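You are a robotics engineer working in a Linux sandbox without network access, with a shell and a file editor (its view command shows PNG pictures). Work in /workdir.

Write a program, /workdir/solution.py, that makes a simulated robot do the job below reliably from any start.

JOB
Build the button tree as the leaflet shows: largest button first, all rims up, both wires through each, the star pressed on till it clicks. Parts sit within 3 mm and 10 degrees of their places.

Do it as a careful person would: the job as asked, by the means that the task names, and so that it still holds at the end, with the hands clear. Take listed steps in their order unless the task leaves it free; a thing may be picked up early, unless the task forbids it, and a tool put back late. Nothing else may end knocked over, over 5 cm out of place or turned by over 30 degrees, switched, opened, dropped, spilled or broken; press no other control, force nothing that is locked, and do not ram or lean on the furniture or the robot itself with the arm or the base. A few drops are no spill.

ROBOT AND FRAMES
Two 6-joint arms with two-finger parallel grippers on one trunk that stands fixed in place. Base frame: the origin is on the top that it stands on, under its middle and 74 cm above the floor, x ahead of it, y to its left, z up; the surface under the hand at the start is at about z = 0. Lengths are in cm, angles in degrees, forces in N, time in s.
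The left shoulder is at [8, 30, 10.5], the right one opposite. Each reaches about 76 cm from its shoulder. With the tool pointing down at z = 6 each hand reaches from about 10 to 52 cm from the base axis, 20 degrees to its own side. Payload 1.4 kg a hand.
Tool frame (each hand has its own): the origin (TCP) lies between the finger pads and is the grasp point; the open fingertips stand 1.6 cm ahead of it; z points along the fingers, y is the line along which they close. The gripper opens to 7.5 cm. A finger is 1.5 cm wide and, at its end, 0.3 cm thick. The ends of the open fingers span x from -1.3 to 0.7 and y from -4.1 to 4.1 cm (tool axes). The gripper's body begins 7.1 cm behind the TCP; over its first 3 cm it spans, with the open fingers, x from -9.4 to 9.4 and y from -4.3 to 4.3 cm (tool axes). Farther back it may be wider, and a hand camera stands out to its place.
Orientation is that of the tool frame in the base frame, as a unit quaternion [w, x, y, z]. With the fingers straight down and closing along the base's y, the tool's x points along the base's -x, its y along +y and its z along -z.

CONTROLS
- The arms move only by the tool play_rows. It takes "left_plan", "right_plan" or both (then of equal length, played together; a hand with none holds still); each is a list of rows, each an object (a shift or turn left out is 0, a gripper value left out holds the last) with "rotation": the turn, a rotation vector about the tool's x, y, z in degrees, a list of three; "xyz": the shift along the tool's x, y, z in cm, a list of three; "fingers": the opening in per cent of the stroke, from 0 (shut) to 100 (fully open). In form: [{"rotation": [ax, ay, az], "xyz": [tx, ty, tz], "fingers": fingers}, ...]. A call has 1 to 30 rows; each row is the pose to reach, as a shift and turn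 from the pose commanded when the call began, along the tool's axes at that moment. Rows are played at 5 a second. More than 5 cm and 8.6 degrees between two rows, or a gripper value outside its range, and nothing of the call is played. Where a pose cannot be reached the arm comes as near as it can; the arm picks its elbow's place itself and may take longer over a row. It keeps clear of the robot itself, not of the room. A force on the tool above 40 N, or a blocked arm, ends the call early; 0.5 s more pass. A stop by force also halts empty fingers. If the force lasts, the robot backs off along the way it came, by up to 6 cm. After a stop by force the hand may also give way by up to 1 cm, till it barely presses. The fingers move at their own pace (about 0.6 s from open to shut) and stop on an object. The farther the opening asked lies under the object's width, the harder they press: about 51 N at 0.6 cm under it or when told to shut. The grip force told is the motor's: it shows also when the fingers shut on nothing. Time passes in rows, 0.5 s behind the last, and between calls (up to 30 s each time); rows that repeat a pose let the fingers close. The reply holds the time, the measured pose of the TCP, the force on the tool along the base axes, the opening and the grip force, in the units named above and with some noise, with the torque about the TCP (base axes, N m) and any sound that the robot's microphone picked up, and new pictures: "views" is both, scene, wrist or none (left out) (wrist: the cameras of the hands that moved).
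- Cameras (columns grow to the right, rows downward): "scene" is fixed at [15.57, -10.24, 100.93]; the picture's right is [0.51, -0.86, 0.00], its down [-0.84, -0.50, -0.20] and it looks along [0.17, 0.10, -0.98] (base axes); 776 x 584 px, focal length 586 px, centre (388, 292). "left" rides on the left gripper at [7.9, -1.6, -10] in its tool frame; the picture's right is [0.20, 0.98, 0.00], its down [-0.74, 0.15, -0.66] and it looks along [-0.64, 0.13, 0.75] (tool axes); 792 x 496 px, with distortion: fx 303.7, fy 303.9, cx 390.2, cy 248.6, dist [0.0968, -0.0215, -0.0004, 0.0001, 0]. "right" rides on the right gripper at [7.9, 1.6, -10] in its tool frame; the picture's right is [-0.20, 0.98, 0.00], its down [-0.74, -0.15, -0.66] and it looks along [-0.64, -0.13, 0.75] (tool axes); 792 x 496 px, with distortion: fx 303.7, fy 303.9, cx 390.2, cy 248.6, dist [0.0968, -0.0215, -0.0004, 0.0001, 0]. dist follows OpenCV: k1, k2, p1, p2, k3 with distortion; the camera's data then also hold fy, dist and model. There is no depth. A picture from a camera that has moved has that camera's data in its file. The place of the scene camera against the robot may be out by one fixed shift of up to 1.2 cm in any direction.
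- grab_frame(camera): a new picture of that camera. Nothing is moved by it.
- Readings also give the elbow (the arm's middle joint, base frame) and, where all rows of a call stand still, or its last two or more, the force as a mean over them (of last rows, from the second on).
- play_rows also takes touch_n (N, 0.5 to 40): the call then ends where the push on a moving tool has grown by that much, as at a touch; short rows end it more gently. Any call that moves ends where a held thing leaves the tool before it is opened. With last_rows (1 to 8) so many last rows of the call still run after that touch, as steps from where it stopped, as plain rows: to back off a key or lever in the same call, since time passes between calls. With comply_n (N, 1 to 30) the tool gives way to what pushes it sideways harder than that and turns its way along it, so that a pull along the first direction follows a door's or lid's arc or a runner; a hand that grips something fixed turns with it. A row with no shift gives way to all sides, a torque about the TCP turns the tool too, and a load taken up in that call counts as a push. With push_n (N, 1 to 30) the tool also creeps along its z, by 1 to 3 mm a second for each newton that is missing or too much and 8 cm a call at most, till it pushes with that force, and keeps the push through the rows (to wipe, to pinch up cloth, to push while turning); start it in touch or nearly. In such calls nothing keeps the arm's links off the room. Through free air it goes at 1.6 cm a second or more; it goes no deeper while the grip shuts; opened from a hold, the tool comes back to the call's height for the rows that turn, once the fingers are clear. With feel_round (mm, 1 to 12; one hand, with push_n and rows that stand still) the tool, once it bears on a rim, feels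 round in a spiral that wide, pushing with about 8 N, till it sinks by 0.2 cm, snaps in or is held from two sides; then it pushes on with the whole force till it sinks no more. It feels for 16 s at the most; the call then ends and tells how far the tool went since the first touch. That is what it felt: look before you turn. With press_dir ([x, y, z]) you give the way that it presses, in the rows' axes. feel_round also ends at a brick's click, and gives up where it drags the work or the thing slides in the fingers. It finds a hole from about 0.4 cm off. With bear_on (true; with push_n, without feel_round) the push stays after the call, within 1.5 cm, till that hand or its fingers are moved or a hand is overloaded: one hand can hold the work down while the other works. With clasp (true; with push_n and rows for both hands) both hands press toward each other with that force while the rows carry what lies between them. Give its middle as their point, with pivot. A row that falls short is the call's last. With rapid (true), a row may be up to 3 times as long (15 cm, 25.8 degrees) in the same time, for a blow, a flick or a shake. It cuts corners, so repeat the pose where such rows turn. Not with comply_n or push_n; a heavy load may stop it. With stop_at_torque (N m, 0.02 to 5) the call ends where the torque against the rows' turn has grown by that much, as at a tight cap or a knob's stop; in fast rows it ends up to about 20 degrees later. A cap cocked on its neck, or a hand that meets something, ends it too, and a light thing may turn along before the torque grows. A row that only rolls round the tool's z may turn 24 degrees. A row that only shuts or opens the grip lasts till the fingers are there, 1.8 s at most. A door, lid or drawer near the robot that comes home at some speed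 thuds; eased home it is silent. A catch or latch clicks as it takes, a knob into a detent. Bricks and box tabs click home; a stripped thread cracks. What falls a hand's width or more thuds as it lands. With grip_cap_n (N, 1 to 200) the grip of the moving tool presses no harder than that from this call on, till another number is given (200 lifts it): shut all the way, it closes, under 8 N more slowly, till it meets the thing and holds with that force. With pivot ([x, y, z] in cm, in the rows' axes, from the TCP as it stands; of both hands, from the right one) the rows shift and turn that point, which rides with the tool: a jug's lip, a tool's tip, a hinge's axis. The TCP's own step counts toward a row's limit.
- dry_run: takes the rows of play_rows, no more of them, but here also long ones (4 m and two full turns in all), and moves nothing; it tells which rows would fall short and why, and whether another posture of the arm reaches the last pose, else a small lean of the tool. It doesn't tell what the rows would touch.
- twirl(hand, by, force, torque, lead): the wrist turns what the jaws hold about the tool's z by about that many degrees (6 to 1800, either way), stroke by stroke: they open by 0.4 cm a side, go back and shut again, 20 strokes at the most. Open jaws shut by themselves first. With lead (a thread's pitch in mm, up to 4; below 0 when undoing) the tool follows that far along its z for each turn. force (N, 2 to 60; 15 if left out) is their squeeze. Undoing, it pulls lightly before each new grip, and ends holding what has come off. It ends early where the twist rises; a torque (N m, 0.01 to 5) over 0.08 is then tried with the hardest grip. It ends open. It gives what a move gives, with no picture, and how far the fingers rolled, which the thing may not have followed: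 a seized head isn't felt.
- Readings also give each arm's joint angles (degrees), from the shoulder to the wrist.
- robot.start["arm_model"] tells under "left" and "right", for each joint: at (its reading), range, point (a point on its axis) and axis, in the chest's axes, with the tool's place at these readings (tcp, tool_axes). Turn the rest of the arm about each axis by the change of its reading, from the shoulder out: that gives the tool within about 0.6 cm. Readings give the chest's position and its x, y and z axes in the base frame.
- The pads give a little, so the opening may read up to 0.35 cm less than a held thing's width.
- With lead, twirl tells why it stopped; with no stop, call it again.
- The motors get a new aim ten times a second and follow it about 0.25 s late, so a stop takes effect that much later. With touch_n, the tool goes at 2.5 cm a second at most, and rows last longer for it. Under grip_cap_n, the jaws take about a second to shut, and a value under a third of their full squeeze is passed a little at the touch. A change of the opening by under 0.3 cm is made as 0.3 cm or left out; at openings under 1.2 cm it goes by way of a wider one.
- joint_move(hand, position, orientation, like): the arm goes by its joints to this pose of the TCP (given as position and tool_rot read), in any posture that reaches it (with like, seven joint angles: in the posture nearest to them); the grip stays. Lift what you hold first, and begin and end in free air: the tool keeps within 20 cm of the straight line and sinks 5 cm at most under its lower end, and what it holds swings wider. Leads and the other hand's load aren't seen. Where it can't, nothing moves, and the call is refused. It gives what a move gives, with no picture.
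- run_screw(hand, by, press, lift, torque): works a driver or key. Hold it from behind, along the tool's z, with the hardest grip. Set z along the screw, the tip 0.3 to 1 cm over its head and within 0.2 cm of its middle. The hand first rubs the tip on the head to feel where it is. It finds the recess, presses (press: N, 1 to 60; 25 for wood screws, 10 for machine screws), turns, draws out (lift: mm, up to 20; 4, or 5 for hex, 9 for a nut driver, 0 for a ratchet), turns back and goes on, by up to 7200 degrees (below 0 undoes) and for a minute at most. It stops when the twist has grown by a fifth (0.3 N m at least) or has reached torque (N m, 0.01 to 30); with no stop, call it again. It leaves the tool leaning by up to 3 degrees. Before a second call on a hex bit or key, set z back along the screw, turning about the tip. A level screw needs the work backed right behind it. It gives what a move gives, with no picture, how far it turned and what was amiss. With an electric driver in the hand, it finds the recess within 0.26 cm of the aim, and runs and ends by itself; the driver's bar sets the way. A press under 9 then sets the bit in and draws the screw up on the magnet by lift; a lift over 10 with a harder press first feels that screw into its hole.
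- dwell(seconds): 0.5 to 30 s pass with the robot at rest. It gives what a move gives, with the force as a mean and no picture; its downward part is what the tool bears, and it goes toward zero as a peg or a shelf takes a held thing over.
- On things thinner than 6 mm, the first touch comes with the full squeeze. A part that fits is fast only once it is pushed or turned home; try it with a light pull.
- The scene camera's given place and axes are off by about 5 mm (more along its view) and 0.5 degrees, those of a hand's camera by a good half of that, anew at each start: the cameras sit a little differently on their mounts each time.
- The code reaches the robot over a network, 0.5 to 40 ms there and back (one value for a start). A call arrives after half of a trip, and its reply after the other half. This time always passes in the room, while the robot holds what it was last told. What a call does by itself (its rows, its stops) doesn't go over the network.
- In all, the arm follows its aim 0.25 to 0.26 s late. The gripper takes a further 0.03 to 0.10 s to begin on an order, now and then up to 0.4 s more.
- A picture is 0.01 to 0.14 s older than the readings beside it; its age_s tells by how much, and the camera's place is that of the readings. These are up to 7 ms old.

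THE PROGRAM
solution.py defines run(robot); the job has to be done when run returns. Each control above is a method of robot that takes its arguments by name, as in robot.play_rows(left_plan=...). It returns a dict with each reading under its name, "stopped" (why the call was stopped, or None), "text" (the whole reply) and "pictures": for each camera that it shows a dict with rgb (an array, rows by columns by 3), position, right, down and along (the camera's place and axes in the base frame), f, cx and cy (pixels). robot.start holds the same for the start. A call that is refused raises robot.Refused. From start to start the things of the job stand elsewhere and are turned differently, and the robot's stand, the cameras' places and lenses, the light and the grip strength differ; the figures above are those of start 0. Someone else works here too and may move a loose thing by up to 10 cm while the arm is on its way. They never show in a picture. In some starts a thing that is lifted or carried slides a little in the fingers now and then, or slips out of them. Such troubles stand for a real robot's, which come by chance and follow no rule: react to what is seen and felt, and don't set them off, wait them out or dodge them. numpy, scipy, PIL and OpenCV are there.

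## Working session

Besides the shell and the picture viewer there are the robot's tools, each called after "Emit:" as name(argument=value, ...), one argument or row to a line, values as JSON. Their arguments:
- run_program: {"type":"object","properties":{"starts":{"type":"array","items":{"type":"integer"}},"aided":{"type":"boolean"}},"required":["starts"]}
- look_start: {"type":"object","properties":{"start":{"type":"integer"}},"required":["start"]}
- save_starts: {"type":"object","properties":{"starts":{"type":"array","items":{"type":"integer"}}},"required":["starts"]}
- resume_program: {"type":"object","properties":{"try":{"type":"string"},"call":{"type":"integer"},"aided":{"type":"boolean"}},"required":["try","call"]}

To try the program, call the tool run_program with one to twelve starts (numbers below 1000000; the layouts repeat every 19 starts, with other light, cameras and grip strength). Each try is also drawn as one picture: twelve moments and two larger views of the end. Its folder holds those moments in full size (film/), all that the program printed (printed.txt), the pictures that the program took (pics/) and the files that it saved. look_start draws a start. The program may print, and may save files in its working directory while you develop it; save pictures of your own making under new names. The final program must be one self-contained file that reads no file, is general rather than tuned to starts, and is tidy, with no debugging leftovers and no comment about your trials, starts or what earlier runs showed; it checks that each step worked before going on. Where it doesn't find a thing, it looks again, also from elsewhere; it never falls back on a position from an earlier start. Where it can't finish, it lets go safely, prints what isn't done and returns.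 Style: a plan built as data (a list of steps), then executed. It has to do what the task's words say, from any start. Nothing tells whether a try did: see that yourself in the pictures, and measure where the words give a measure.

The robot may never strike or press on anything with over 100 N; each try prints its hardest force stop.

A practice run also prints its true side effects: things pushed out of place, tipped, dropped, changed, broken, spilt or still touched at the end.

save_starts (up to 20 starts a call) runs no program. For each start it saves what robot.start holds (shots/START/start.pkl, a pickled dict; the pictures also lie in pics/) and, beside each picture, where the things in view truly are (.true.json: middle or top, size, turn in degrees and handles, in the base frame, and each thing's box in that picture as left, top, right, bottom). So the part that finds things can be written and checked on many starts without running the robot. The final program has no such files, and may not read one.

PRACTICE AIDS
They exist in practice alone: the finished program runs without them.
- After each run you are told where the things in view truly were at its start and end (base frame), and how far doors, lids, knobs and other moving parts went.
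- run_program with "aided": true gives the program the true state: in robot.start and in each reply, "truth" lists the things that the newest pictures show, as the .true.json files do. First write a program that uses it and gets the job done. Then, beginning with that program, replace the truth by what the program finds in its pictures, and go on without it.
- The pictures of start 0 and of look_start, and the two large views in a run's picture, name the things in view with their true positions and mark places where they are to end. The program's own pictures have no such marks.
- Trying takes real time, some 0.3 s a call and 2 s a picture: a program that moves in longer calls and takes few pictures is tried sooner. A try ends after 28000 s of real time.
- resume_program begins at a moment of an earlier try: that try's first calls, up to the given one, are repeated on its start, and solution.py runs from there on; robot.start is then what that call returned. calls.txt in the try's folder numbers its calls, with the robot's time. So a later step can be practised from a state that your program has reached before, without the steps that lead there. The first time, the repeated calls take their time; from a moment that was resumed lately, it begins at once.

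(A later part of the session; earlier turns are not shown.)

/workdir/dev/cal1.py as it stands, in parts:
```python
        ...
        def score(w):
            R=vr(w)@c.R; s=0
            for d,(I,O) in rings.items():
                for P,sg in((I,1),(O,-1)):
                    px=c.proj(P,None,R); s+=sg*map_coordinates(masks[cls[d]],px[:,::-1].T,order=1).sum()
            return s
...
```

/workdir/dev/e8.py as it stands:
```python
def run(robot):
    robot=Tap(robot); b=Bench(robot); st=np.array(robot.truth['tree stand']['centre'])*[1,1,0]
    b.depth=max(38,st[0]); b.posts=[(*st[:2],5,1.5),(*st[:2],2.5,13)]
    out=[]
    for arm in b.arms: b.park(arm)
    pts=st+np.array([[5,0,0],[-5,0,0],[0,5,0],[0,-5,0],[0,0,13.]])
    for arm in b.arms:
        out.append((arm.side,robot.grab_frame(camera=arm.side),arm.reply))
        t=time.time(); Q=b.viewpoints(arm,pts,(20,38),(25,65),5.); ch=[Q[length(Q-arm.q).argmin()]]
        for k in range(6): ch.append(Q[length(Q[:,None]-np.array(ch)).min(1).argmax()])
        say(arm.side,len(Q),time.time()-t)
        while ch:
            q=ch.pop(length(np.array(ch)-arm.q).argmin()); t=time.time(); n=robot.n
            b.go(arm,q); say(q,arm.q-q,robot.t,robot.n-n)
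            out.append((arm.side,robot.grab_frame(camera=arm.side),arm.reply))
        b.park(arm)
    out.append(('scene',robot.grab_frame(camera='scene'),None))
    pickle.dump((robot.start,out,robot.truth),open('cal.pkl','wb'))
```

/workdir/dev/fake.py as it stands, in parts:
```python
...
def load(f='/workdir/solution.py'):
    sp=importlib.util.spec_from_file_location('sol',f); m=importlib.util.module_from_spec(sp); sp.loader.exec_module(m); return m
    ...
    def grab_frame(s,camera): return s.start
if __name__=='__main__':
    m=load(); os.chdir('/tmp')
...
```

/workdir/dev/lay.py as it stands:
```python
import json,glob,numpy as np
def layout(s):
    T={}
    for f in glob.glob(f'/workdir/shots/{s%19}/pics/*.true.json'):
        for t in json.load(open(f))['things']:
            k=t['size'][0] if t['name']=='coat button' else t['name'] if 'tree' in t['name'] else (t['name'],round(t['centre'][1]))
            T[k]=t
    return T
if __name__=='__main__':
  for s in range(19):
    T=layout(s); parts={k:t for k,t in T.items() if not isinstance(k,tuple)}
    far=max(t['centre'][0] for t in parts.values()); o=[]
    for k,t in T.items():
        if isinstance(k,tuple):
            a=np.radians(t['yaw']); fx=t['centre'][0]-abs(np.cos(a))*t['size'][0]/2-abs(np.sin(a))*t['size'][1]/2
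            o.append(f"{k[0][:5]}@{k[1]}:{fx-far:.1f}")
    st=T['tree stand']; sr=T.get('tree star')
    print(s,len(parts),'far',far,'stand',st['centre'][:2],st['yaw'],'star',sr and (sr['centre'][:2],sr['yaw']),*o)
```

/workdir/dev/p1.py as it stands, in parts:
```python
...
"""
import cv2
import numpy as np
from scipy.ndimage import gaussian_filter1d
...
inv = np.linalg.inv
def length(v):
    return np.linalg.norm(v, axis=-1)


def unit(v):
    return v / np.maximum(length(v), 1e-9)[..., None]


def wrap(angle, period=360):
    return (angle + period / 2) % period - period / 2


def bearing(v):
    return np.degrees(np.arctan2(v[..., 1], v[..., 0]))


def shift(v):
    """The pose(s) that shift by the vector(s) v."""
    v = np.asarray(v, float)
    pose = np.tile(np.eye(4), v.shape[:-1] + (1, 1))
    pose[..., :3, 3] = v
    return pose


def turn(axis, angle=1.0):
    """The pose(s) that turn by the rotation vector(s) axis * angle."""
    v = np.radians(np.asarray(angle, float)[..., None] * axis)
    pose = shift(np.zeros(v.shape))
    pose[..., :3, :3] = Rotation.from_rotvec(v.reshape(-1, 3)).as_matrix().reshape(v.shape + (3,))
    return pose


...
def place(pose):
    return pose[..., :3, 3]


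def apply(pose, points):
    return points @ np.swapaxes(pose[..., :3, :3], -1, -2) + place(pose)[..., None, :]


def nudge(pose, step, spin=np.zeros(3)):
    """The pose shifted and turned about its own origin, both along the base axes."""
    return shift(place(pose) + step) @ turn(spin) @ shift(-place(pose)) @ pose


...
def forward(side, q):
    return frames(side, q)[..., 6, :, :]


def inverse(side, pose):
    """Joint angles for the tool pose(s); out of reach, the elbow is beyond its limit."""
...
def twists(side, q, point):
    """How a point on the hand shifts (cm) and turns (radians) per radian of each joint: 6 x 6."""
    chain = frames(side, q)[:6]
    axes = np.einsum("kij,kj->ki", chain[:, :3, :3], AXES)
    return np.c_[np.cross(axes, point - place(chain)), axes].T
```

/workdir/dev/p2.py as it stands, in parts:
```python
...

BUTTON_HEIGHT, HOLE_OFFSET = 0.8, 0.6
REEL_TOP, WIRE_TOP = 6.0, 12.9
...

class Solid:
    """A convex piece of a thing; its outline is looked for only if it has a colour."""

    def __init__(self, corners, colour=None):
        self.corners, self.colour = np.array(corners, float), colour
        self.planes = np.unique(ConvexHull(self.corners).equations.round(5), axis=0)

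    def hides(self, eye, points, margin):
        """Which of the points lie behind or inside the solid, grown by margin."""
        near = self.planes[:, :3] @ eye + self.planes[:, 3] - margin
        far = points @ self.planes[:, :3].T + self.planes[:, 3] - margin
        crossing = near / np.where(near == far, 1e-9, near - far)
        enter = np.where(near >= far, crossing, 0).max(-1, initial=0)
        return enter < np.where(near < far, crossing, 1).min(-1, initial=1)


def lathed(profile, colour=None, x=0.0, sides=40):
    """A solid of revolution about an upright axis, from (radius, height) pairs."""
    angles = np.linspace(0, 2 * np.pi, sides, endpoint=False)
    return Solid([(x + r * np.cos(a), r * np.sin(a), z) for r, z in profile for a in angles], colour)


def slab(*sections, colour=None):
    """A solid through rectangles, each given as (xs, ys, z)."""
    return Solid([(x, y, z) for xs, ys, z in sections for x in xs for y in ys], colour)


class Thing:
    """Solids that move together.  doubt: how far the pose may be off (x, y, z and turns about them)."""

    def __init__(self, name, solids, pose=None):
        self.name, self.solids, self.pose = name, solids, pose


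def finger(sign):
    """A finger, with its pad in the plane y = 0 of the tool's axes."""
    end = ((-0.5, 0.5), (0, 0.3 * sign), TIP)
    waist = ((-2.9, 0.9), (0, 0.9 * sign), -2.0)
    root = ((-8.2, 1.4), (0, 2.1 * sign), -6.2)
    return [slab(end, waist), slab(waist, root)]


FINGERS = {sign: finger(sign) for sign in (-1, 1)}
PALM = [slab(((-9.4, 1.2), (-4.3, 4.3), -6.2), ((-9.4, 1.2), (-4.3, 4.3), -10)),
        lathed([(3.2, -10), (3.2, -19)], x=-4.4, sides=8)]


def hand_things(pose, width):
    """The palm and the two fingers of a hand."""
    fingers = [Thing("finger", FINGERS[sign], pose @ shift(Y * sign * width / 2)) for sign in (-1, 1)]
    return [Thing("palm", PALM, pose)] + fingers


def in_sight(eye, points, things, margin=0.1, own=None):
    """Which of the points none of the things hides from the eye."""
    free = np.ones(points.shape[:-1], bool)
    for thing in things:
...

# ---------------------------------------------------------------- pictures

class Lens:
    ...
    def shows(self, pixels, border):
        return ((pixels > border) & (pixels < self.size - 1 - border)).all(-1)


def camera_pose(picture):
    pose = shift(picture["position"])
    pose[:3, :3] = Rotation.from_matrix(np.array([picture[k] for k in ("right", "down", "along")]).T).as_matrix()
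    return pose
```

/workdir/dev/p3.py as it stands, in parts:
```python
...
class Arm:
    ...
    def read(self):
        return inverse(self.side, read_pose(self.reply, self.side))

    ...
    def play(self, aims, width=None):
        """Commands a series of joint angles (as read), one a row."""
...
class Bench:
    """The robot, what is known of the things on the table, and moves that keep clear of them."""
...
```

View /tmp/m.png

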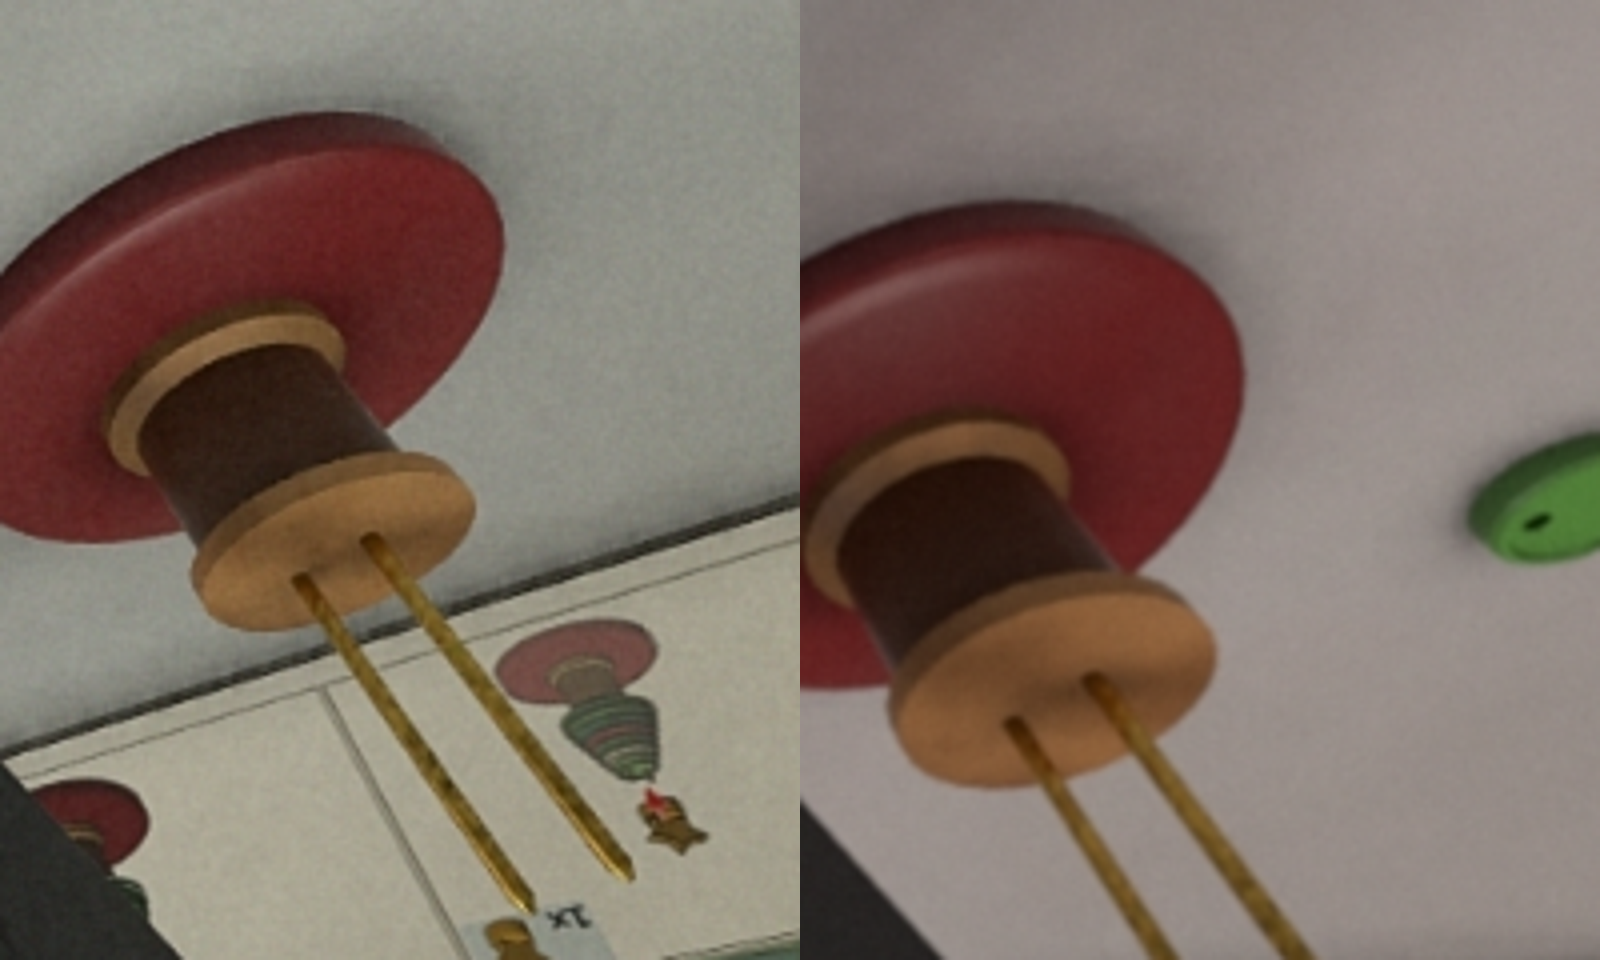

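```bash
cd /workdir/dev; python - <<'EOF'
s=open('p2.py').read()
a=s.index('BUTTON_HEIGHT'); b=s.index('class Solid')
s=s[:a]+'''# Colours are (hue, strength) in the plane of log colour ratios.
RED, WOOD, BRASS, GOLD, DARK = (24, 0.65), (58, 0.45), (80, 0.55), (78, 0.75), (0, 0)
BUTTONS = {5.8: (154, 0.40), 5.3: (140, 0.45), 4.8: (197, 0.55), 4.3: (27, 0.80),
           3.8: (156, 0.47), 3.2: (75, 0.14), 2.6: (132, 0.43)}
BUTTON_HEIGHT, HOLE_OFFSET = 0.8, 0.6
REEL_TOP, WIRE_TOP = 6.0, 12.9
TIP = 1.6  # from the grasp point to the fingertips


'''+s[b:]
a=s.index('class Thing'); b=s.index('def finger')
s=s[:a]+'''class Thing:
    """Solids that move together; the first gives the thing's colour."""

    def __init__(self, name, solids, pose=None):
        self.name, self.solids, self.pose = name, solids, pose

    def at(self, pose):
        twin = copy.copy(self)
        twin.pose = pose
        return twin


def make_button(across, colour):
    """Its origin is the middle of the underside; the holes lie along x."""
    r = across / 2
    body = lathed([(r - 0.04, 0), (r, 0.06), (r, BUTTON_HEIGHT - 0.12), (r - 0.1, BUTTON_HEIGHT)], colour)
    return Thing(f"{across} cm button", [body])


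def make_stand():
    """Its origin is the middle of the underside; the wires stand along x."""
    wire = [(0.13, REEL_TOP), (0.13, WIRE_TOP - 0.25), (0.03, WIRE_TOP)]
    return Thing("stand", [lathed([(5, 0), (5, 1.0), (4.7, 1.3), (2, 1.5)], RED),
                           lathed([(2, 1.5), (2, 1.9)], WOOD), lathed([(1.6, 1.9), (1.6, 5.6)], sides=16),
                           lathed([(2, REEL_TOP - 0.4), (2, REEL_TOP)], WOOD)]
                 + [lathed(wire, BRASS, x, 12) for x in (-HOLE_OFFSET, HOLE_OFFSET)])


'''+s[b:]
s=s.replace("return [slab(end, waist), slab(waist, root)]","return [slab(end, waist, colour=DARK), slab(waist, root)]")
s+='''

class View:
    """A picture with its grey balanced.  A hand camera's pose follows its arm's offsets and its own play."""

    def __init__(self, picture, arm=None):
        rgb = picture["rgb"].astype(np.float32) + 1
        light = rgb.mean(2)
        bright = light >= np.median(light)
        self.image = rgb / np.median(rgb[bright] / light[bright, None], 0)
        self.lens, self.told, self.arm = Lens(picture), camera_pose(picture), arm
        self.play = np.zeros(6)
        if arm:
            self.read, self.width = inverse(arm.side, self.told @ inv(arm.told_mount)), arm.width

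    @property
    def q(self):
        return self.read + self.arm.offsets + self.play

    @property
    def tool(self):
        return forward(self.arm.side, self.q)

    @property
    def pose(self):
        return self.tool @ self.arm.mount if self.arm else self.told

    def own_hand(self):
        return hand_things(self.tool, self.width) if self.arm else []

    def pixels(self, points):
        return self.lens.pixels(apply(inv(self.pose), points))

    def sample(self, pixels):
        flat = pixels.reshape(len(pixels), -1, 2).astype(np.float32)
        colours = cv2.remap(self.image, flat, None, cv2.INTER_LINEAR, borderMode=cv2.BORDER_REPLICATE)
        return colours.reshape(pixels.shape[:-1] + (3,))

    def patches(self, colour, height):
        """Middles and areas of the patches of a colour, taken to lie level at that height."""
        mask = likeness(cv2.GaussianBlur(self.image, (0, 0), 1), colour) > min(0.6, 0.3 + 0.04 / colour[1])
        mask = cv2.morphologyEx(mask.astype(np.uint8), cv2.MORPH_OPEN, np.ones((3, 3)))
        pose, found = self.pose, []
        for contour in cv2.findContours(mask, cv2.RETR_EXTERNAL, cv2.CHAIN_APPROX_SIMPLE)[0]:
            rays = self.lens.rays(cv2.convexHull(contour)[:, 0]) @ pose[:3, :3].T
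            if cv2.contourArea(contour) > 40 and unit(rays)[:, 2].max() < -0.15:
                ring = pose[:2, 3] + rays[:, :2] * (height - pose[2, 3]) / rays[:, 2:]
                m = cv2.moments(ring.astype(np.float32))
                found.append((np.array([m["m10"], m["m01"], 0]) / m["m00"], m["m00"]))
        return found


def likeness(rgb, colour):
    """About 1 where a pixel has the colour and 0 where it is grey or of another hue."""
    if colour is DARK:
        return -np.log(rgb.mean(-1) + 10)
    red, green, blue = np.moveaxis(np.log(rgb + 10), -1, 0)
    a, b = (red - green) / 2 ** 0.5, (red + green - 2 * blue) / 6 ** 0.5
    cos, sin = np.cos(np.radians(colour[0])), np.sin(np.radians(colour[0]))
    along, aside = a * cos + b * sin, b * cos - a * sin
    return np.clip(along / colour[1], 0, 1) * np.exp(-(aside / (0.05 + 0.3 * np.abs(along))) ** 2)


# ------------------------------------------------- fitting shapes to pictures

def outline(view, thing, solid, around):
    """Visible points of a solid's outline (in the thing's axes), their pixels and outward normals."""
    pose = view.pose
    to_camera = inv(pose) @ thing.pose
    local = apply(to_camera, solid.corners)
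    flat = local[:, :2] / np.maximum(local[:, 2:], 1)
    order = cv2.convexHull(flat.astype(np.float32), returnPoints=False)[:, 0]
    order = np.r_[order, order[0]]
    arc = np.r_[0, np.cumsum(length(np.diff(flat[order], axis=0)))] * view.lens.focus[0]
    marks = np.linspace(1, arc[-1] - 1, min(int(arc[-1] / 2.5) + 3, 160)) + np.array([[0], [-0.5], [0.5]])
    points = np.stack([np.interp(marks, arc, c) for c in solid.corners[order].T], -1)
    pixels, before, after = view.lens.pixels(apply(to_camera, points))
    normals = unit(after - before)[:, ::-1] * [1, -1]
    good = view.lens.shows(pixels, 5)
    good[good] = in_sight(place(pose), apply(thing.pose, points[0, good]), around, own=solid)
    return points[0, good], pixels[good], normals[good]


def edges(view, thing, around, reach):
    """Outline points, where their edges truly show within reach pixels, the normals, and how clear each edge is."""
    found = [np.zeros((0, 8))]
    steps = np.arange(-reach - 3, reach + 3.1, 0.5)
    for solid in thing.solids:
        points, pixels, normals = outline(view, thing, solid, around) if solid.colour else ([],) * 3
        if not len(points):
            continue
        lines = pixels[:, None] + steps[:, None] * normals[:, None]
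        along = normals[:, None, ::-1] * [1, -1]
        colours = np.mean([view.sample(lines + k * along) for k in (-1, 0, 1)], 0)
        slope = length(gaussian_filter1d(colours, 1.2, 1, order=1)) / (colours.mean(2) + 40) ** 0.5
        like = likeness(colours, solid.colour)
        fade = np.clip(np.roll(like, 3, 1) - np.roll(like, -4, 1), 0, 0.5)
        peak = (slope >= np.roll(slope, 1, 1)) & (slope > np.roll(slope, -1, 1)) & (np.abs(steps) <= reach)
        best = (peak * slope ** 0.5 * fade * np.exp(-(steps / reach) ** 2)).argmax(1).clip(1, len(steps) - 2)
        rows = np.arange(len(points))
        a, b, c = (slope[rows, best + k] for k in (-1, 0, 1))
        miss = steps[best] + 0.25 * np.clip((a - c) / np.minimum(a - 2 * b + c, -1e-9), -1, 1)
        clear = peak[rows, best] * np.minimum(fade[rows, best] / 0.25, 1) * np.minimum(b / 0.25, 1)
        found.append(np.c_[points, pixels + miss[:, None] * normals, normals, clear])
    found = np.vstack(found)
    return found[:, :3], found[:, 3:5], found[:, 5:7], found[:, 7]


def fit(views, doubts, around=(), reaches=(6, 4, 3, 2), play=0.0, learn=0.0):
    """Moves things till their outlines lie on the edges in the views.

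    doubts maps each thing to how far it may be off: x, y, z and the turns about them.  play and
    learn are the degrees by which the joints may be off in one view and in all views of an arm.
    Returns, for each view and thing, how many outline points are in sight and how many of them agree.
    """
    arms = list({view.arm: 0 for view in views if view.arm})
    spreads = {**doubts, **{view: [play] * 6 for view in views}, **{arm: [learn] * 6 for arm in arms}}
    slot = {key: np.arange(6 * k, 6 * k + 6) for k, key in enumerate(spreads)}
    stiffness = 1 / np.maximum(np.concatenate(list(spreads.values())), 1e-5) ** 2
    moved = np.zeros(len(stiffness))
    per_degree = np.r_[1, 1, 1, np.radians([1, 1, 1])]
    tally = np.zeros((len(views), len(doubts), 2))
    for reach in reaches:
        seen = {(i, j): edges(view, thing, [*doubts, *around, *view.own_hand()], reach)
                for i, view in enumerate(views) for j, thing in enumerate(doubts)}
        for scale in (reach / 2, reach / 3.5):
            normal, pull = np.diag(stiffness), stiffness * moved
            for (i, j), (points, pixels, normals, clear) in seen.items():
                if not len(points):
                    continue
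                view, thing = views[i], list(doubts)[j]
                world = apply(thing.pose, points)
                probes = view.pixels(world + 0.01 * np.eye(4, 3, -1)[:, None])
                miss, *beside = ((probes - pixels) * normals).sum(-1)
                push = (np.array(beside) - miss).T / 0.01
                lever = np.c_[push, np.cross(world - place(thing.pose), push)]
                rows, columns = [lever * per_degree], [slot[thing]]
                if view.arm:
                    rows += [-np.radians(lever @ twists(view.arm.side, view.q, place(thing.pose)))] * 2
                    columns += [slot[view], slot[view.arm]]
                rows, columns = np.hstack(rows), np.concatenate(columns)
                weight = clear / (1 + (miss / scale) ** 2) / scale ** 2
                normal[np.ix_(columns, columns)] += rows.T @ (rows * weight[:, None])
                pull[columns] += rows.T @ (miss * weight)
                tally[i, j] = len(points), (clear * (np.abs(miss) < 1.2)).sum()
            step = -np.linalg.solve(normal, pull)
            moved += step
            for thing in doubts:
                thing.pose = nudge(thing.pose, *step[slot[thing]].reshape(2, 3))
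            for view in views:
                view.play = view.play + step[slot[view]]
            for arm in arms:
                arm.offsets = arm.offsets + step[slot[arm]]
    return tally
'''
open('p2.py','w').write(s)
s=open('p1.py').read().replace("import cv2\n","import copy\n\nimport cv2\n"); open('p1.py','w').write(s)
EOF
cat > dv.py <<'EOF'
# offline helpers: from dv import *
import sys,pickle,time,types
src=''.join(open(f'/workdir/dev/{f}.py').read() for f in ('p1','p2','p3','p4') if __import__('os').path.exists(f'/workdir/dev/{f}.py'))
open('/tmp/cur.py','w').write(src); exec(compile(src,'/tmp/cur.py','exec'))
from lay import layout
np.set_printoptions(precision=2,suppress=True,linewidth=190)
def calset(s,run='011'):
    st,out,T=pickle.load(open(f'/workdir/runs/{run}_start{s}/cal.pkl','rb'))
    b=Bench(types.SimpleNamespace(start=st)); A={a.side:a for a in b.arms}
    V=[View(o['pictures'][side],A.get(side)) for side,o,rep in out]
    return b,V,layout(s),T
def draw(view,things,around=(),sc=4,box=None,reach=3,size=None):
    px=np.vstack([view.pixels(apply(t.pose,s.corners)) for t in things for s in t.solids])
    if box is None: box=np.r_[px.min(0)-12,px.max(0)+12]
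    l,t,r,b=np.clip(np.array(box).astype(int),0,[780,484,792,496] if view.arm else 9999)
    if size: sc=size/max(r-l,b-t,1)
    im=np.clip(255*(view.image[t:max(b,t+5),l:max(r,l+5)]/200)**.8,0,255).astype(np.uint8); im=cv2.resize(im,None,fx=sc,fy=sc,interpolation=cv2.INTER_CUBIC)
    f=lambda p:tuple(np.round((p-[l,t]+.5)*sc-.5).astype(int).tolist())
    for th in things:
        P,M,N,W=edges(view,th,[*things,*around,*view.own_hand()],reach)
        if len(P):
            for p,m,w in zip(view.pixels(apply(th.pose,P)),M,W):
                cv2.circle(im,f(p),1,(0,255,255),-1)
                if w>.3: cv2.circle(im,f(m),1,(255,0,255),-1)
    return im
def sheet(ims,cols,name='/tmp/m.png'):
    h=max(i.shape[0] for i in ims); w=max(i.shape[1] for i in ims); M=np.zeros((h*(-(-len(ims)//cols)),w*cols,3),np.uint8)
    for k,i in enumerate(ims): M[k//cols*h:k//cols*h+i.shape[0],k%cols*w:k%cols*w+i.shape[1]]=i
    cv2.imwrite(name,M[...,::-1])
EOF
cat > t1.py <<'EOF'
from dv import *
ims=[]
for s in map(int,sys.argv[1:]):
    b,V,T,_=calset(s); t0=time.time(); full=make_stand(); bare=Thing('stand',full.solids[:4]); good=[];o=[]
    for v in V[:-1]:
        best=(0,None,None)
        for c,a in v.patches(RED,.8):
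            if 35<a<170:
                v.play=np.zeros(6); th=bare.at(shift(c)); n,k=fit([v],{th:[5,5,0,0,0,0]},reaches=(12,8,5,3,2),play=1.5)[0,0]
                if n>60 and k/n>best[0]: best=(k/n,th,v.play)
        o.append(round(best[0],2))
        if best[0]>.5: v.play=best[2]; v.th=best[1]; good.append(v)
    print(s,np.array(o),round(time.time()-t0,1))
    if s==2: ims=[draw(v,[v.th],size=390) for v in good[:8]]
sheet(ims,4)
EOF
python t1.py $(seq 0 11)
```

```text
0 [0.22 0.76 0.79 0.73 0.86 0.77 0.79 0.84 0.15 0.79 0.79 0.84 0.75 0.67 0.78 0.87] 0.8
1 [0.28 0.76 0.74 0.64 0.63 0.79 0.79 0.71 0.16 0.78 0.78 0.72 0.76 0.73 0.85 0.75] 0.8
2 [0.   0.77 0.78 0.74 0.75 0.8  0.82 0.88 0.19 0.76 0.73 0.72 0.89 0.71 0.77 0.69] 0.9
3 [0.26 0.74 0.76 0.78 0.81 0.8  0.71 0.78 0.07 0.75 0.79 0.77 0.83 0.86 0.7  0.67] 0.7
4 [0.2  0.77 0.76 0.79 0.73 0.65 0.42 0.79 0.14 0.84 0.87 0.7  0.74 0.7  0.8  0.81] 0.8
5 [0.28 0.78 0.76 0.78 0.69 0.81 0.8  0.73 0.2  0.76 0.76 0.8  0.67 0.74 0.67 0.78] 0.7
6 [0.31 0.76 0.7  0.81 0.76 0.83 0.61 0.74 0.09 0.75 0.78 0.81 0.89 0.85 0.76 0.78] 0.7
7 [0.3  0.75 0.77 0.86 0.67 0.74 0.83 0.69 0.   0.78 0.75 0.76 0.78 0.76 0.69 0.7 ] 0.8
8 [0.   0.73 0.79 0.87 0.7  0.79 0.83 0.76 0.2  0.73 0.74 0.78 0.74 0.71 0.81 0.77] 0.7
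9 [0.3  0.78 0.71 0.72 0.87 0.94 0.82 0.79 0.1  1.   0.75 0.   0.64 0.7  0.78 0.82] 0.7
10 [0.28 0.77 0.76 0.86 0.86 0.73 0.76 0.77 0.15 0.73 0.76 0.7  0.78 0.76 0.69 0.8 ] 0.8
11 [0.27 0.69 0.81 0.77 0.85 0.69 0.77 0.84 0.1  0.75 0.74 0.73 0.84 0.77 0.77 0.75] 0.8
```

View /tmp/m.png

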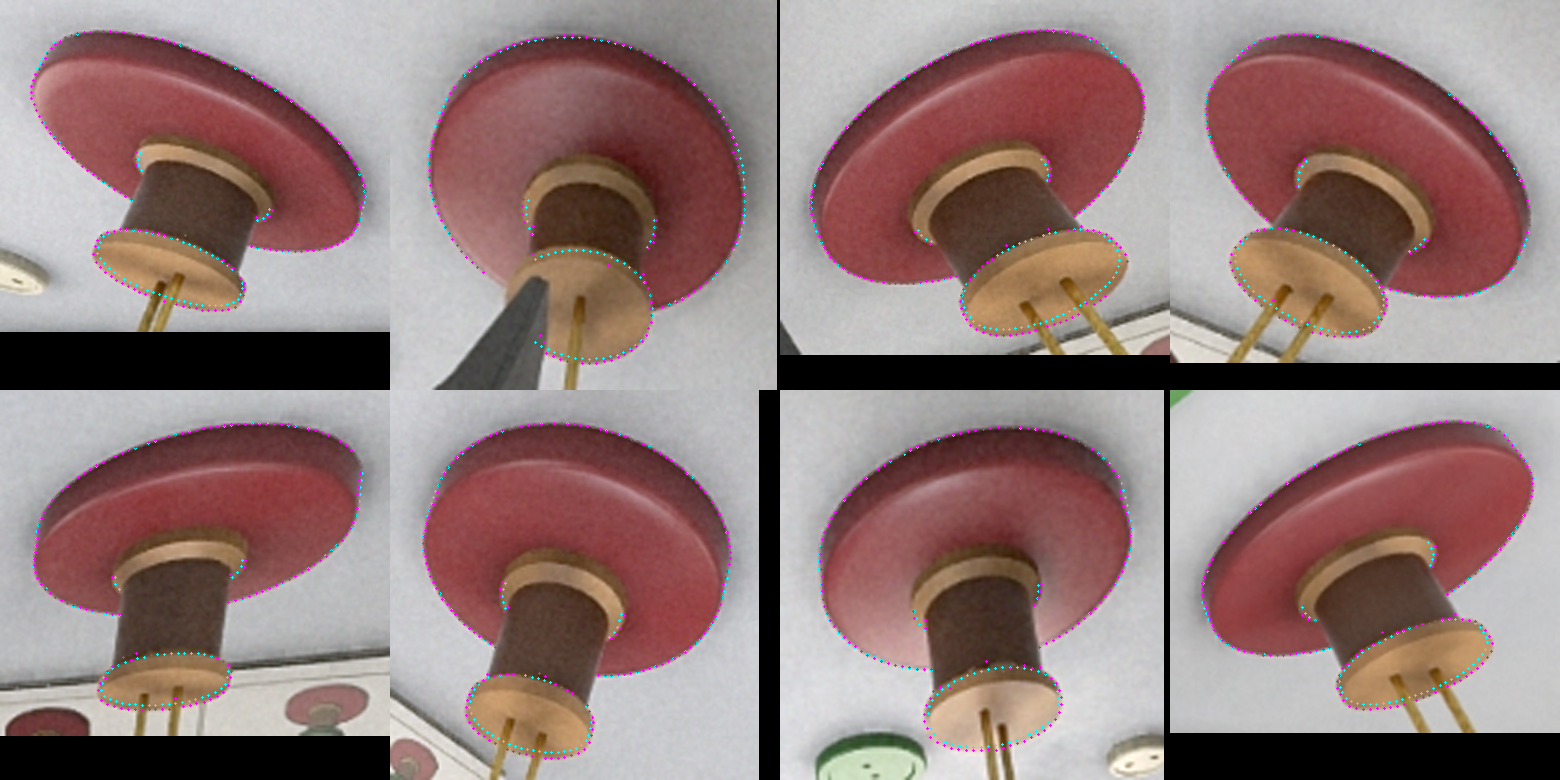

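```bash
cd /workdir/dev; cat >> p2.py <<'EOF'


def best_turn(views, thing, points, score):
    """Turns a thing about its own axis to where the score of the pixels at the points is highest."""
    angles = np.arange(0, 180, 1.0)
    world = apply(thing.pose @ turn(Z, angles), points)
    total = np.zeros(len(angles))
    for view in views:
        pixels = view.pixels(world)
        usable = (view.lens.shows(pixels, 2) & in_sight(place(view.pose), world, view.own_hand())).all(0)
        total += (score(view.sample(pixels)) * usable).sum(1)
    total = gaussian_filter1d(total, 2, mode="wrap")
    thing.pose = thing.pose @ turn(Z, wrap(angles[total.argmax()], 180))
    return (total.max() - np.median(total)) / len(points) / len(views)
EOF
python - <<'EOF'
s=open('p2.py').read()
s=s.replace("REEL_TOP, WIRE_TOP = 6.0, 12.9","REEL_TOP, WIRE_TOP = 6.25, 12.9")
s=s.replace('''lathed([(2, 1.5), (2, 1.9)], WOOD), lathed([(1.6, 1.9), (1.6, 5.6)], sides=16),
                           lathed([(2, REEL_TOP - 0.4), (2, REEL_TOP)], WOOD)]''','''lathed([(2.05, REEL_TOP - 0.4), (2.05, REEL_TOP)], WOOD),
                           lathed([(1.7, 1.5), (1.7, REEL_TOP - 0.4)], sides=16)]''')
open('p2.py','w').write(s)
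EOF
cat > t2.py <<'EOF'
from dv import *
ROW={}; COL={}
def spot(v,bare):
    best=(0,None,None)
    for c,a in v.patches(RED,.8):
        if 35<a<170:
            v.play=np.zeros(6); th=bare.at(shift(c)); n,k=fit([v],{th:[5,5,0,0,0,0]},reaches=(12,8,5,3,2),play=1.5)[0,0]
            if n>60 and k/n>best[0]: best=(k/n,th,v.play)
    v.play=best[2] if best[0]>.5 else np.zeros(6); v.th=best[1]; return best[0]>.5
def calib(s):
    b,V,T,_=calset(s); full=make_stand(); bare=Thing('stand',full.solids[:3])
    good=[v for v in V[:-1] if spot(v,bare)]
    st=bare.at(shift(np.median([place(v.th.pose) for v in good],0)))
    # start every view where its own fit put it
    for v in good:
        C=inv(v.th.pose)@v.tool; v.play=np.zeros(6)
    fit(good,{st:[5,5,0,0,0,0]},reaches=(40,30,20,12,8,5,3),play=.15,learn=2)
    for v in good: v.play=np.zeros(6)
    st=full.at(st.pose); W=np.array([(x,0,z) for x in(-.6,.6) for z in np.arange(7,12.6,.5)])
    fit(good,{bare.at(st.pose):[0]*6},reaches=(4,2),play=.2)
    q=best_turn(good,st,W,lambda c:likeness(c,BRASS))
    for v in good: v.play=np.zeros(6)
    t=fit(good,{st:[5,5,0,0,0,5]},reaches=(4,3,2,2),play=.15,learn=2)
    return b,good,T,st,q,t
if __name__=='__main__':
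  for s in map(int,sys.argv[1:]):
    t0=time.time(); b,good,T,st,q,t=calib(s); tr=T['tree stand']
    print(s,len(good),'err',place(st.pose)[:2]-tr['centre'][:2],round(wrap(bearing(st.pose[:3,0])-tr['yaw'],180),1),'q %.2f'%q,'agree',np.sort(t[:,0,1]/t[:,0,0])[[0,1,6]],'play',np.std([v.play for v in good],0),round(time.time()-t0,1))
    th={make_button(d,c).at(shift(np.array(T[d]['centre'])*[1,1,0])):[.03,.03,0,0,0,0] for d,c in BUTTONS.items() if d in T}; th[st]=[1,1,0,0,0,3]
    o0=[a.offsets for a in b.arms]
    for v in good: v.play=np.zeros(6)
    fit(good,th,reaches=(8,5,3,2,2),play=.15,learn=2); print('     off',*[a.offsets for a in b.arms],'d',*[a.offsets-o for a,o in zip(b.arms,o0)])
    for v in good:
        for k in th:
            for i,so in enumerate(k.solids):
                if not so.colour: continue
                one=Thing('x',[so],k.pose); P,M,N,W=edges(v,one,[*th,*v.own_hand()],2)
                if len(P)<5: continue
                X0=apply(k.pose,P); c=so.corners.mean(0); rad=unit((P-c)*[1,1,0]); p0=v.pixels(X0)
                jr=((v.pixels(apply(k.pose,P+.01*rad))-p0)*N).sum(1)/.01; jz=((v.pixels(X0+.01*Z)-p0)*N).sum(1)/.01; r=((M-p0)*N).sum(1)
                zz=np.unique(so.corners[:,2].round(3)); lev=np.abs(P[:,2:]-zz).argmin(1)
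                key=k.name+str(min(i,3)); COL.setdefault(key,[]).append(np.median(v.sample(p0-2*N),0))
                for l in range(len(zz)):
                    m=(lev==l)&(W>.5); ROW.setdefault((key,zz[l]),[]).append(np.c_[jr,jz,r][m])
  for k,R in sorted(ROW.items()):
    R=np.vstack(R)
    if len(R)<30: continue
    w=np.ones(len(R))
    for _ in range(5): x=np.linalg.lstsq(R[:,:2]*w[:,None],R[:,2]*w,rcond=None)[0]; e=R[:,2]-R[:,:2]@x; w=1/np.sqrt(1+(e/.5)**2)
    print(k,len(R),'dr,dz mm',x*10,'med px %.2f mad %.2f'%(np.median(R[:,2]),1.48*np.median(abs(e))))
  B=np.array([[1,-1,0],[1,1,-2]]).T/np.sqrt([2,6])
  for k,c in COL.items(): c=np.log(np.array(c)+10)@B; print(k,np.percentile(bearing(c)%360,[10,50,90]),np.percentile(length(c),[10,50,90]))
EOF
python t2.py 0 1 2 3 4 5 6 7 8 10 11
```

```text
0 14 err [-0.25  0.27] 0.6 q 0.33 agree [0.36 0.65 0.89] play [0.33 0.19 0.25 0.19 0.34 0.13] 1.8
     off [ 0.98  0.32 -0.24  3.31  2.09  1.91] [-1.93  0.33 -0.81  3.67  1.53 -0.64] d [ 0.41  0.11  0.21 -0.43 -0.51  1.52] [-0.43 -0.65  0.75 -0.29  0.13 -1.35]
1 14 err [0.53 0.05] -0.4 q 0.56 agree [0.76 0.8  0.91] play [0.13 0.13 0.16 0.16 0.12 0.11] 1.8
     off [-0.44 -0.14 -0.23  0.77  1.36 -4.02] [ 0.95 -0.64  0.23 -0.18 -1.32  1.4 ] d [-0.5  -0.79  1.02 -0.24  0.08 -0.37] [ 0.57 -1.08  1.4  -0.39 -0.16  0.73]
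2 14 err [ 0.21 -0.82] -1.2 q 0.41 agree [0.26 0.87 0.88] play [0.26 0.17 0.19 0.19 0.23 0.15] 1.8
     off [-2.14 -0.34 -0.66  0.74  4.07 -2.29] [-0.4   1.43 -1.65  2.23 -2.12  0.32] d [ 0.65 -1.31  1.38  0.11  0.1  -0.51] [ 0.66  0.98 -1.04 -0.12  0.17 -0.66]
3 14 err [-0.48  0.06] -0.4 q 0.53 agree [0.1  0.87 0.91] play [0.1  0.14 0.22 0.28 0.18 0.08] 1.7
     off [ 0.58  0.45  0.45  0.74  0.94 -0.47] [-0.8   0.09  1.15  0.48  0.06 -2.68] d [ 0.69 -0.03  0.16 -0.23 -0.27  0.28] [-0.74 -0.18  0.26 -0.14  0.17 -0.53]
4 14 err [0.17 2.03] 4.2 q 0.46 agree [0.5  0.82 0.9 ] play [0.2  0.19 0.2  0.17 0.22 0.16] 1.8
     off [ 3.03  1.68 -1.6   4.81 -0.15  1.61] [ 3.11 -0.9   1.65 -5.07 -0.64  2.  ] d [-1.26  0.65 -0.57 -0.08 -0.2   0.33] [-0.35 -2.17  2.9  -0.73 -0.24  0.8 ]
5 14 err [ 0.24 -0.67] -1.0 q 0.47 agree [0.3  0.31 0.9 ] play [0.28 0.15 0.13 0.25 0.26 0.12] 1.7
     off [ 0.6  -0.54  0.7  -0.05 -1.98 -0.2 ] [ 0.36  1.34 -1.06  0.97 -3.04  1.09] d [ 0.69 -1.2   1.24 -0.11  0.03  0.07] [ 0.59  0.67 -0.57 -0.35 -0.05  0.3 ]
6 14 err [-0.07 -0.34] -1.3 q 0.43 agree [0.36 0.38 0.9 ] play [0.16 0.14 0.2  0.2  0.2  0.15] 1.7
     off [ 0.78 -0.39  0.88  0.74 -0.24 -1.99] [-2.4   1.64 -1.19  4.28  0.72 -0.88] d [ 0.37 -0.69  0.68  0.   -0.07  0.48] [ 0.08  0.35 -0.1  -0.11  0.24 -1.28]
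7 14 err [1.23 0.56] 1.2 q 0.26 agree [0.3  0.31 0.89] play [0.2  0.13 0.18 0.16 0.18 0.1 ] 1.7
     off [-1.86 -0.67  0.33 -1.07  2.3  -2.25] [ 1.2  -0.7   0.34 -0.56 -1.3   1.22] d [-2.35 -1.06  0.77  0.2   0.34 -1.21] [ 1.   -2.38  2.02  0.29 -0.16  1.14]
8 14 err [0.3  0.52] 0.6 q 0.47 agree [0.8  0.83 0.89] play [0.1  0.17 0.18 0.23 0.15 0.11] 1.7
     off [-0.61  0.37 -0.16 -0.07  1.39  0.35] [-1.1  -0.33  0.12  0.2   2.11  1.13] d [-0.79  0.35 -0.18 -0.4   0.35 -0.65] [-0.65 -1.04  0.95  0.1   0.02 -0.06]
10 14 err [-0.07 -0.27] -0.7 q 0.40 agree [0.67 0.83 0.9 ] play [0.18 0.21 0.22 0.21 0.23 0.14] 1.7
     off [-1.31  0.26 -0.73  0.39  0.92  0.57] [-0.26  1.28 -0.27  1.91 -1.1  -0.58] d [ 0.54 -0.73  0.64 -0.01  0.06 -0.77] [-0.15  0.69 -0.46 -0.29  0.34 -0.53]
11 14 err [-0.8   0.75] 0.1 q 0.32 agree [0.04 0.1  0.89] play [0.22 0.24 0.16 0.29 0.22 0.1 ] 1.8
     off [ 1.1   2.08 -1.64  4.11  1.68  0.8 ] [-1.18  1.76 -0.31  3.57 -0.3  -2.11] d [-0.15  1.37 -1.21 -0.2  -0.22  0.52] [-1.1  -0.48  1.07 -0.44  0.3  -0.93]
('2.6 cm button0', np.float64(0.0)) 1017 dr,dz mm [-0.25  0.28] med px -0.42 mad 0.31
('2.6 cm button0', np.float64(0.06)) 612 dr,dz mm [-0.24  0.11] med px -0.33 mad 0.43
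('2.6 cm button0', np.float64(0.68)) 745 dr,dz mm [-0.11 -0.63] med px -0.38 mad 0.57
('2.6 cm button0', np.float64(0.8)) 980 dr,dz mm [-0.25 -0.35] med px -0.46 mad 0.37
('3.2 cm button0', np.float64(0.0)) 1012 dr,dz mm [ 0.08 -0.  ] med px 0.08 mad 0.43
('3.2 cm button0', np.float64(0.06)) 630 dr,dz mm [-0.12 -0.39] med px 0.00 mad 0.79
('3.2 cm button0', np.float64(0.68)) 908 dr,dz mm [-0.37  0.55] med px -0.20 mad 0.57
('3.2 cm button0', np.float64(0.8)) 998 dr,dz mm [ 0.38 -0.3 ] med px 0.01 mad 0.52
('3.8 cm button0', np.float64(0.0)) 760 dr,dz mm [-0.09  0.47] med px -0.51 mad 0.40
('3.8 cm button0', np.float64(0.06)) 556 dr,dz mm [-0.21  0.12] med px -0.35 mad 0.33
('3.8 cm button0', np.float64(0.68)) 700 dr,dz mm [-0.02 -0.34] med px -0.23 mad 0.33
('3.8 cm button0', np.float64(0.8)) 753 dr,dz mm [ 0.5  -0.79] med px -0.42 mad 0.38
('4.3 cm button0', np.float64(0.0)) 808 dr,dz mm [-0.07  0.41] med px -0.42 mad 0.34
('4.3 cm button0', np.float64(0.06)) 835 dr,dz mm [-0.17  0.03] med px -0.26 mad 0.39
('4.3 cm button0', np.float64(0.68)) 1093 dr,dz mm [ 0.04 -0.36] med px -0.18 mad 0.33
('4.3 cm button0', np.float64(0.8)) 950 dr,dz mm [ 1.07 -1.31] med px -0.50 mad 0.56
('4.8 cm button0', np.float64(0.0)) 1045 dr,dz mm [-0.38  0.25] med px -0.39 mad 0.36
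('4.8 cm button0', np.float64(0.06)) 330 dr,dz mm [-0.19  0.35] med px -0.35 mad 0.42
('4.8 cm button0', np.float64(0.68)) 358 dr,dz mm [-0.1  -0.33] med px -0.27 mad 0.40
('4.8 cm button0', np.float64(0.8)) 965 dr,dz mm [ 0.58 -0.97] med px -0.46 mad 0.39
('5.3 cm button0', np.float64(0.0)) 1199 dr,dz mm [0.08 0.55] med px -0.41 mad 0.29
('5.3 cm button0', np.float64(0.06)) 1189 dr,dz mm [-0.07  0.08] med px -0.17 mad 0.30
('5.3 cm button0', np.float64(0.68)) 1524 dr,dz mm [ 0.14 -0.41] med px -0.05 mad 0.28
('5.3 cm button0', np.float64(0.8)) 1329 dr,dz mm [ 0.79 -0.93] med px -0.28 mad 0.28
('5.8 cm button0', np.float64(0.0)) 1395 dr,dz mm [-0.41  0.12] med px -0.32 mad 0.37
('5.8 cm button0', np.float64(0.06)) 645 dr,dz mm [-0.2  -0.08] med px -0.22 mad 0.33
('5.8 cm button0', np.float64(0.68)) 687 dr,dz mm [ 0.06 -0.53] med px -0.22 mad 0.31
('5.8 cm button0', np.float64(0.8)) 1103 dr,dz mm [ 0.88 -1.38] med px -0.60 mad 0.48
('stand0', np.float64(0.0)) 9698 dr,dz mm [-0.03 -0.  ] med px -0.03 mad 0.21
('stand0', np.float64(1.0)) 4727 dr,dz mm [-0.16  0.63] med px 0.11 mad 0.29
('stand0', np.float64(1.3)) 2646 dr,dz mm [ 1.59 -1.02] med px 0.10 mad 0.26
('stand1', np.float64(5.85)) 2183 dr,dz mm [ 0.35 -1.42] med px 1.34 mad 0.36
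('stand1', np.float64(6.25)) 3685 dr,dz mm [ 0.42 -0.47] med px -0.04 mad 0.24
('stand3', np.float64(6.25)) 8701 dr,dz mm [   0.07 -730.3 ] med px 0.10 mad 0.23
('stand3', np.float64(12.65)) 9336 dr,dz mm [0.04 0.13] med px 0.06 mad 0.33
('stand3', np.float64(12.9)) 538 dr,dz mm [ 0.24 -0.17] med px 0.16 mad 0.50
5.3 cm button0 [135.59 140.05 146.26] [0.23 0.39 0.43]
4.8 cm button0 [185.   192.83 197.81] [0.18 0.37 0.46]
4.3 cm button0 [24.18 27.46 30.97] [0.3  0.67 0.83]
3.8 cm button0 [149.32 154.58 160.15] [0.25 0.36 0.42]
2.6 cm button0 [127.43 132.   135.34] [0.3  0.37 0.44]
stand0 [26.68 29.66 31.89] [0.35 0.45 0.54]
stand1 [60.91 63.22 64.73] [0.32 0.44 0.48]
stand3 [71.93 76.22 77.53] [0.35 0.58 0.71]
5.8 cm button0 [138.54 151.28 179.2 ] [0.07 0.23 0.34]
3.2 cm button0 [72.43 74.86 78.69] [0.1  0.14 0.16]
```

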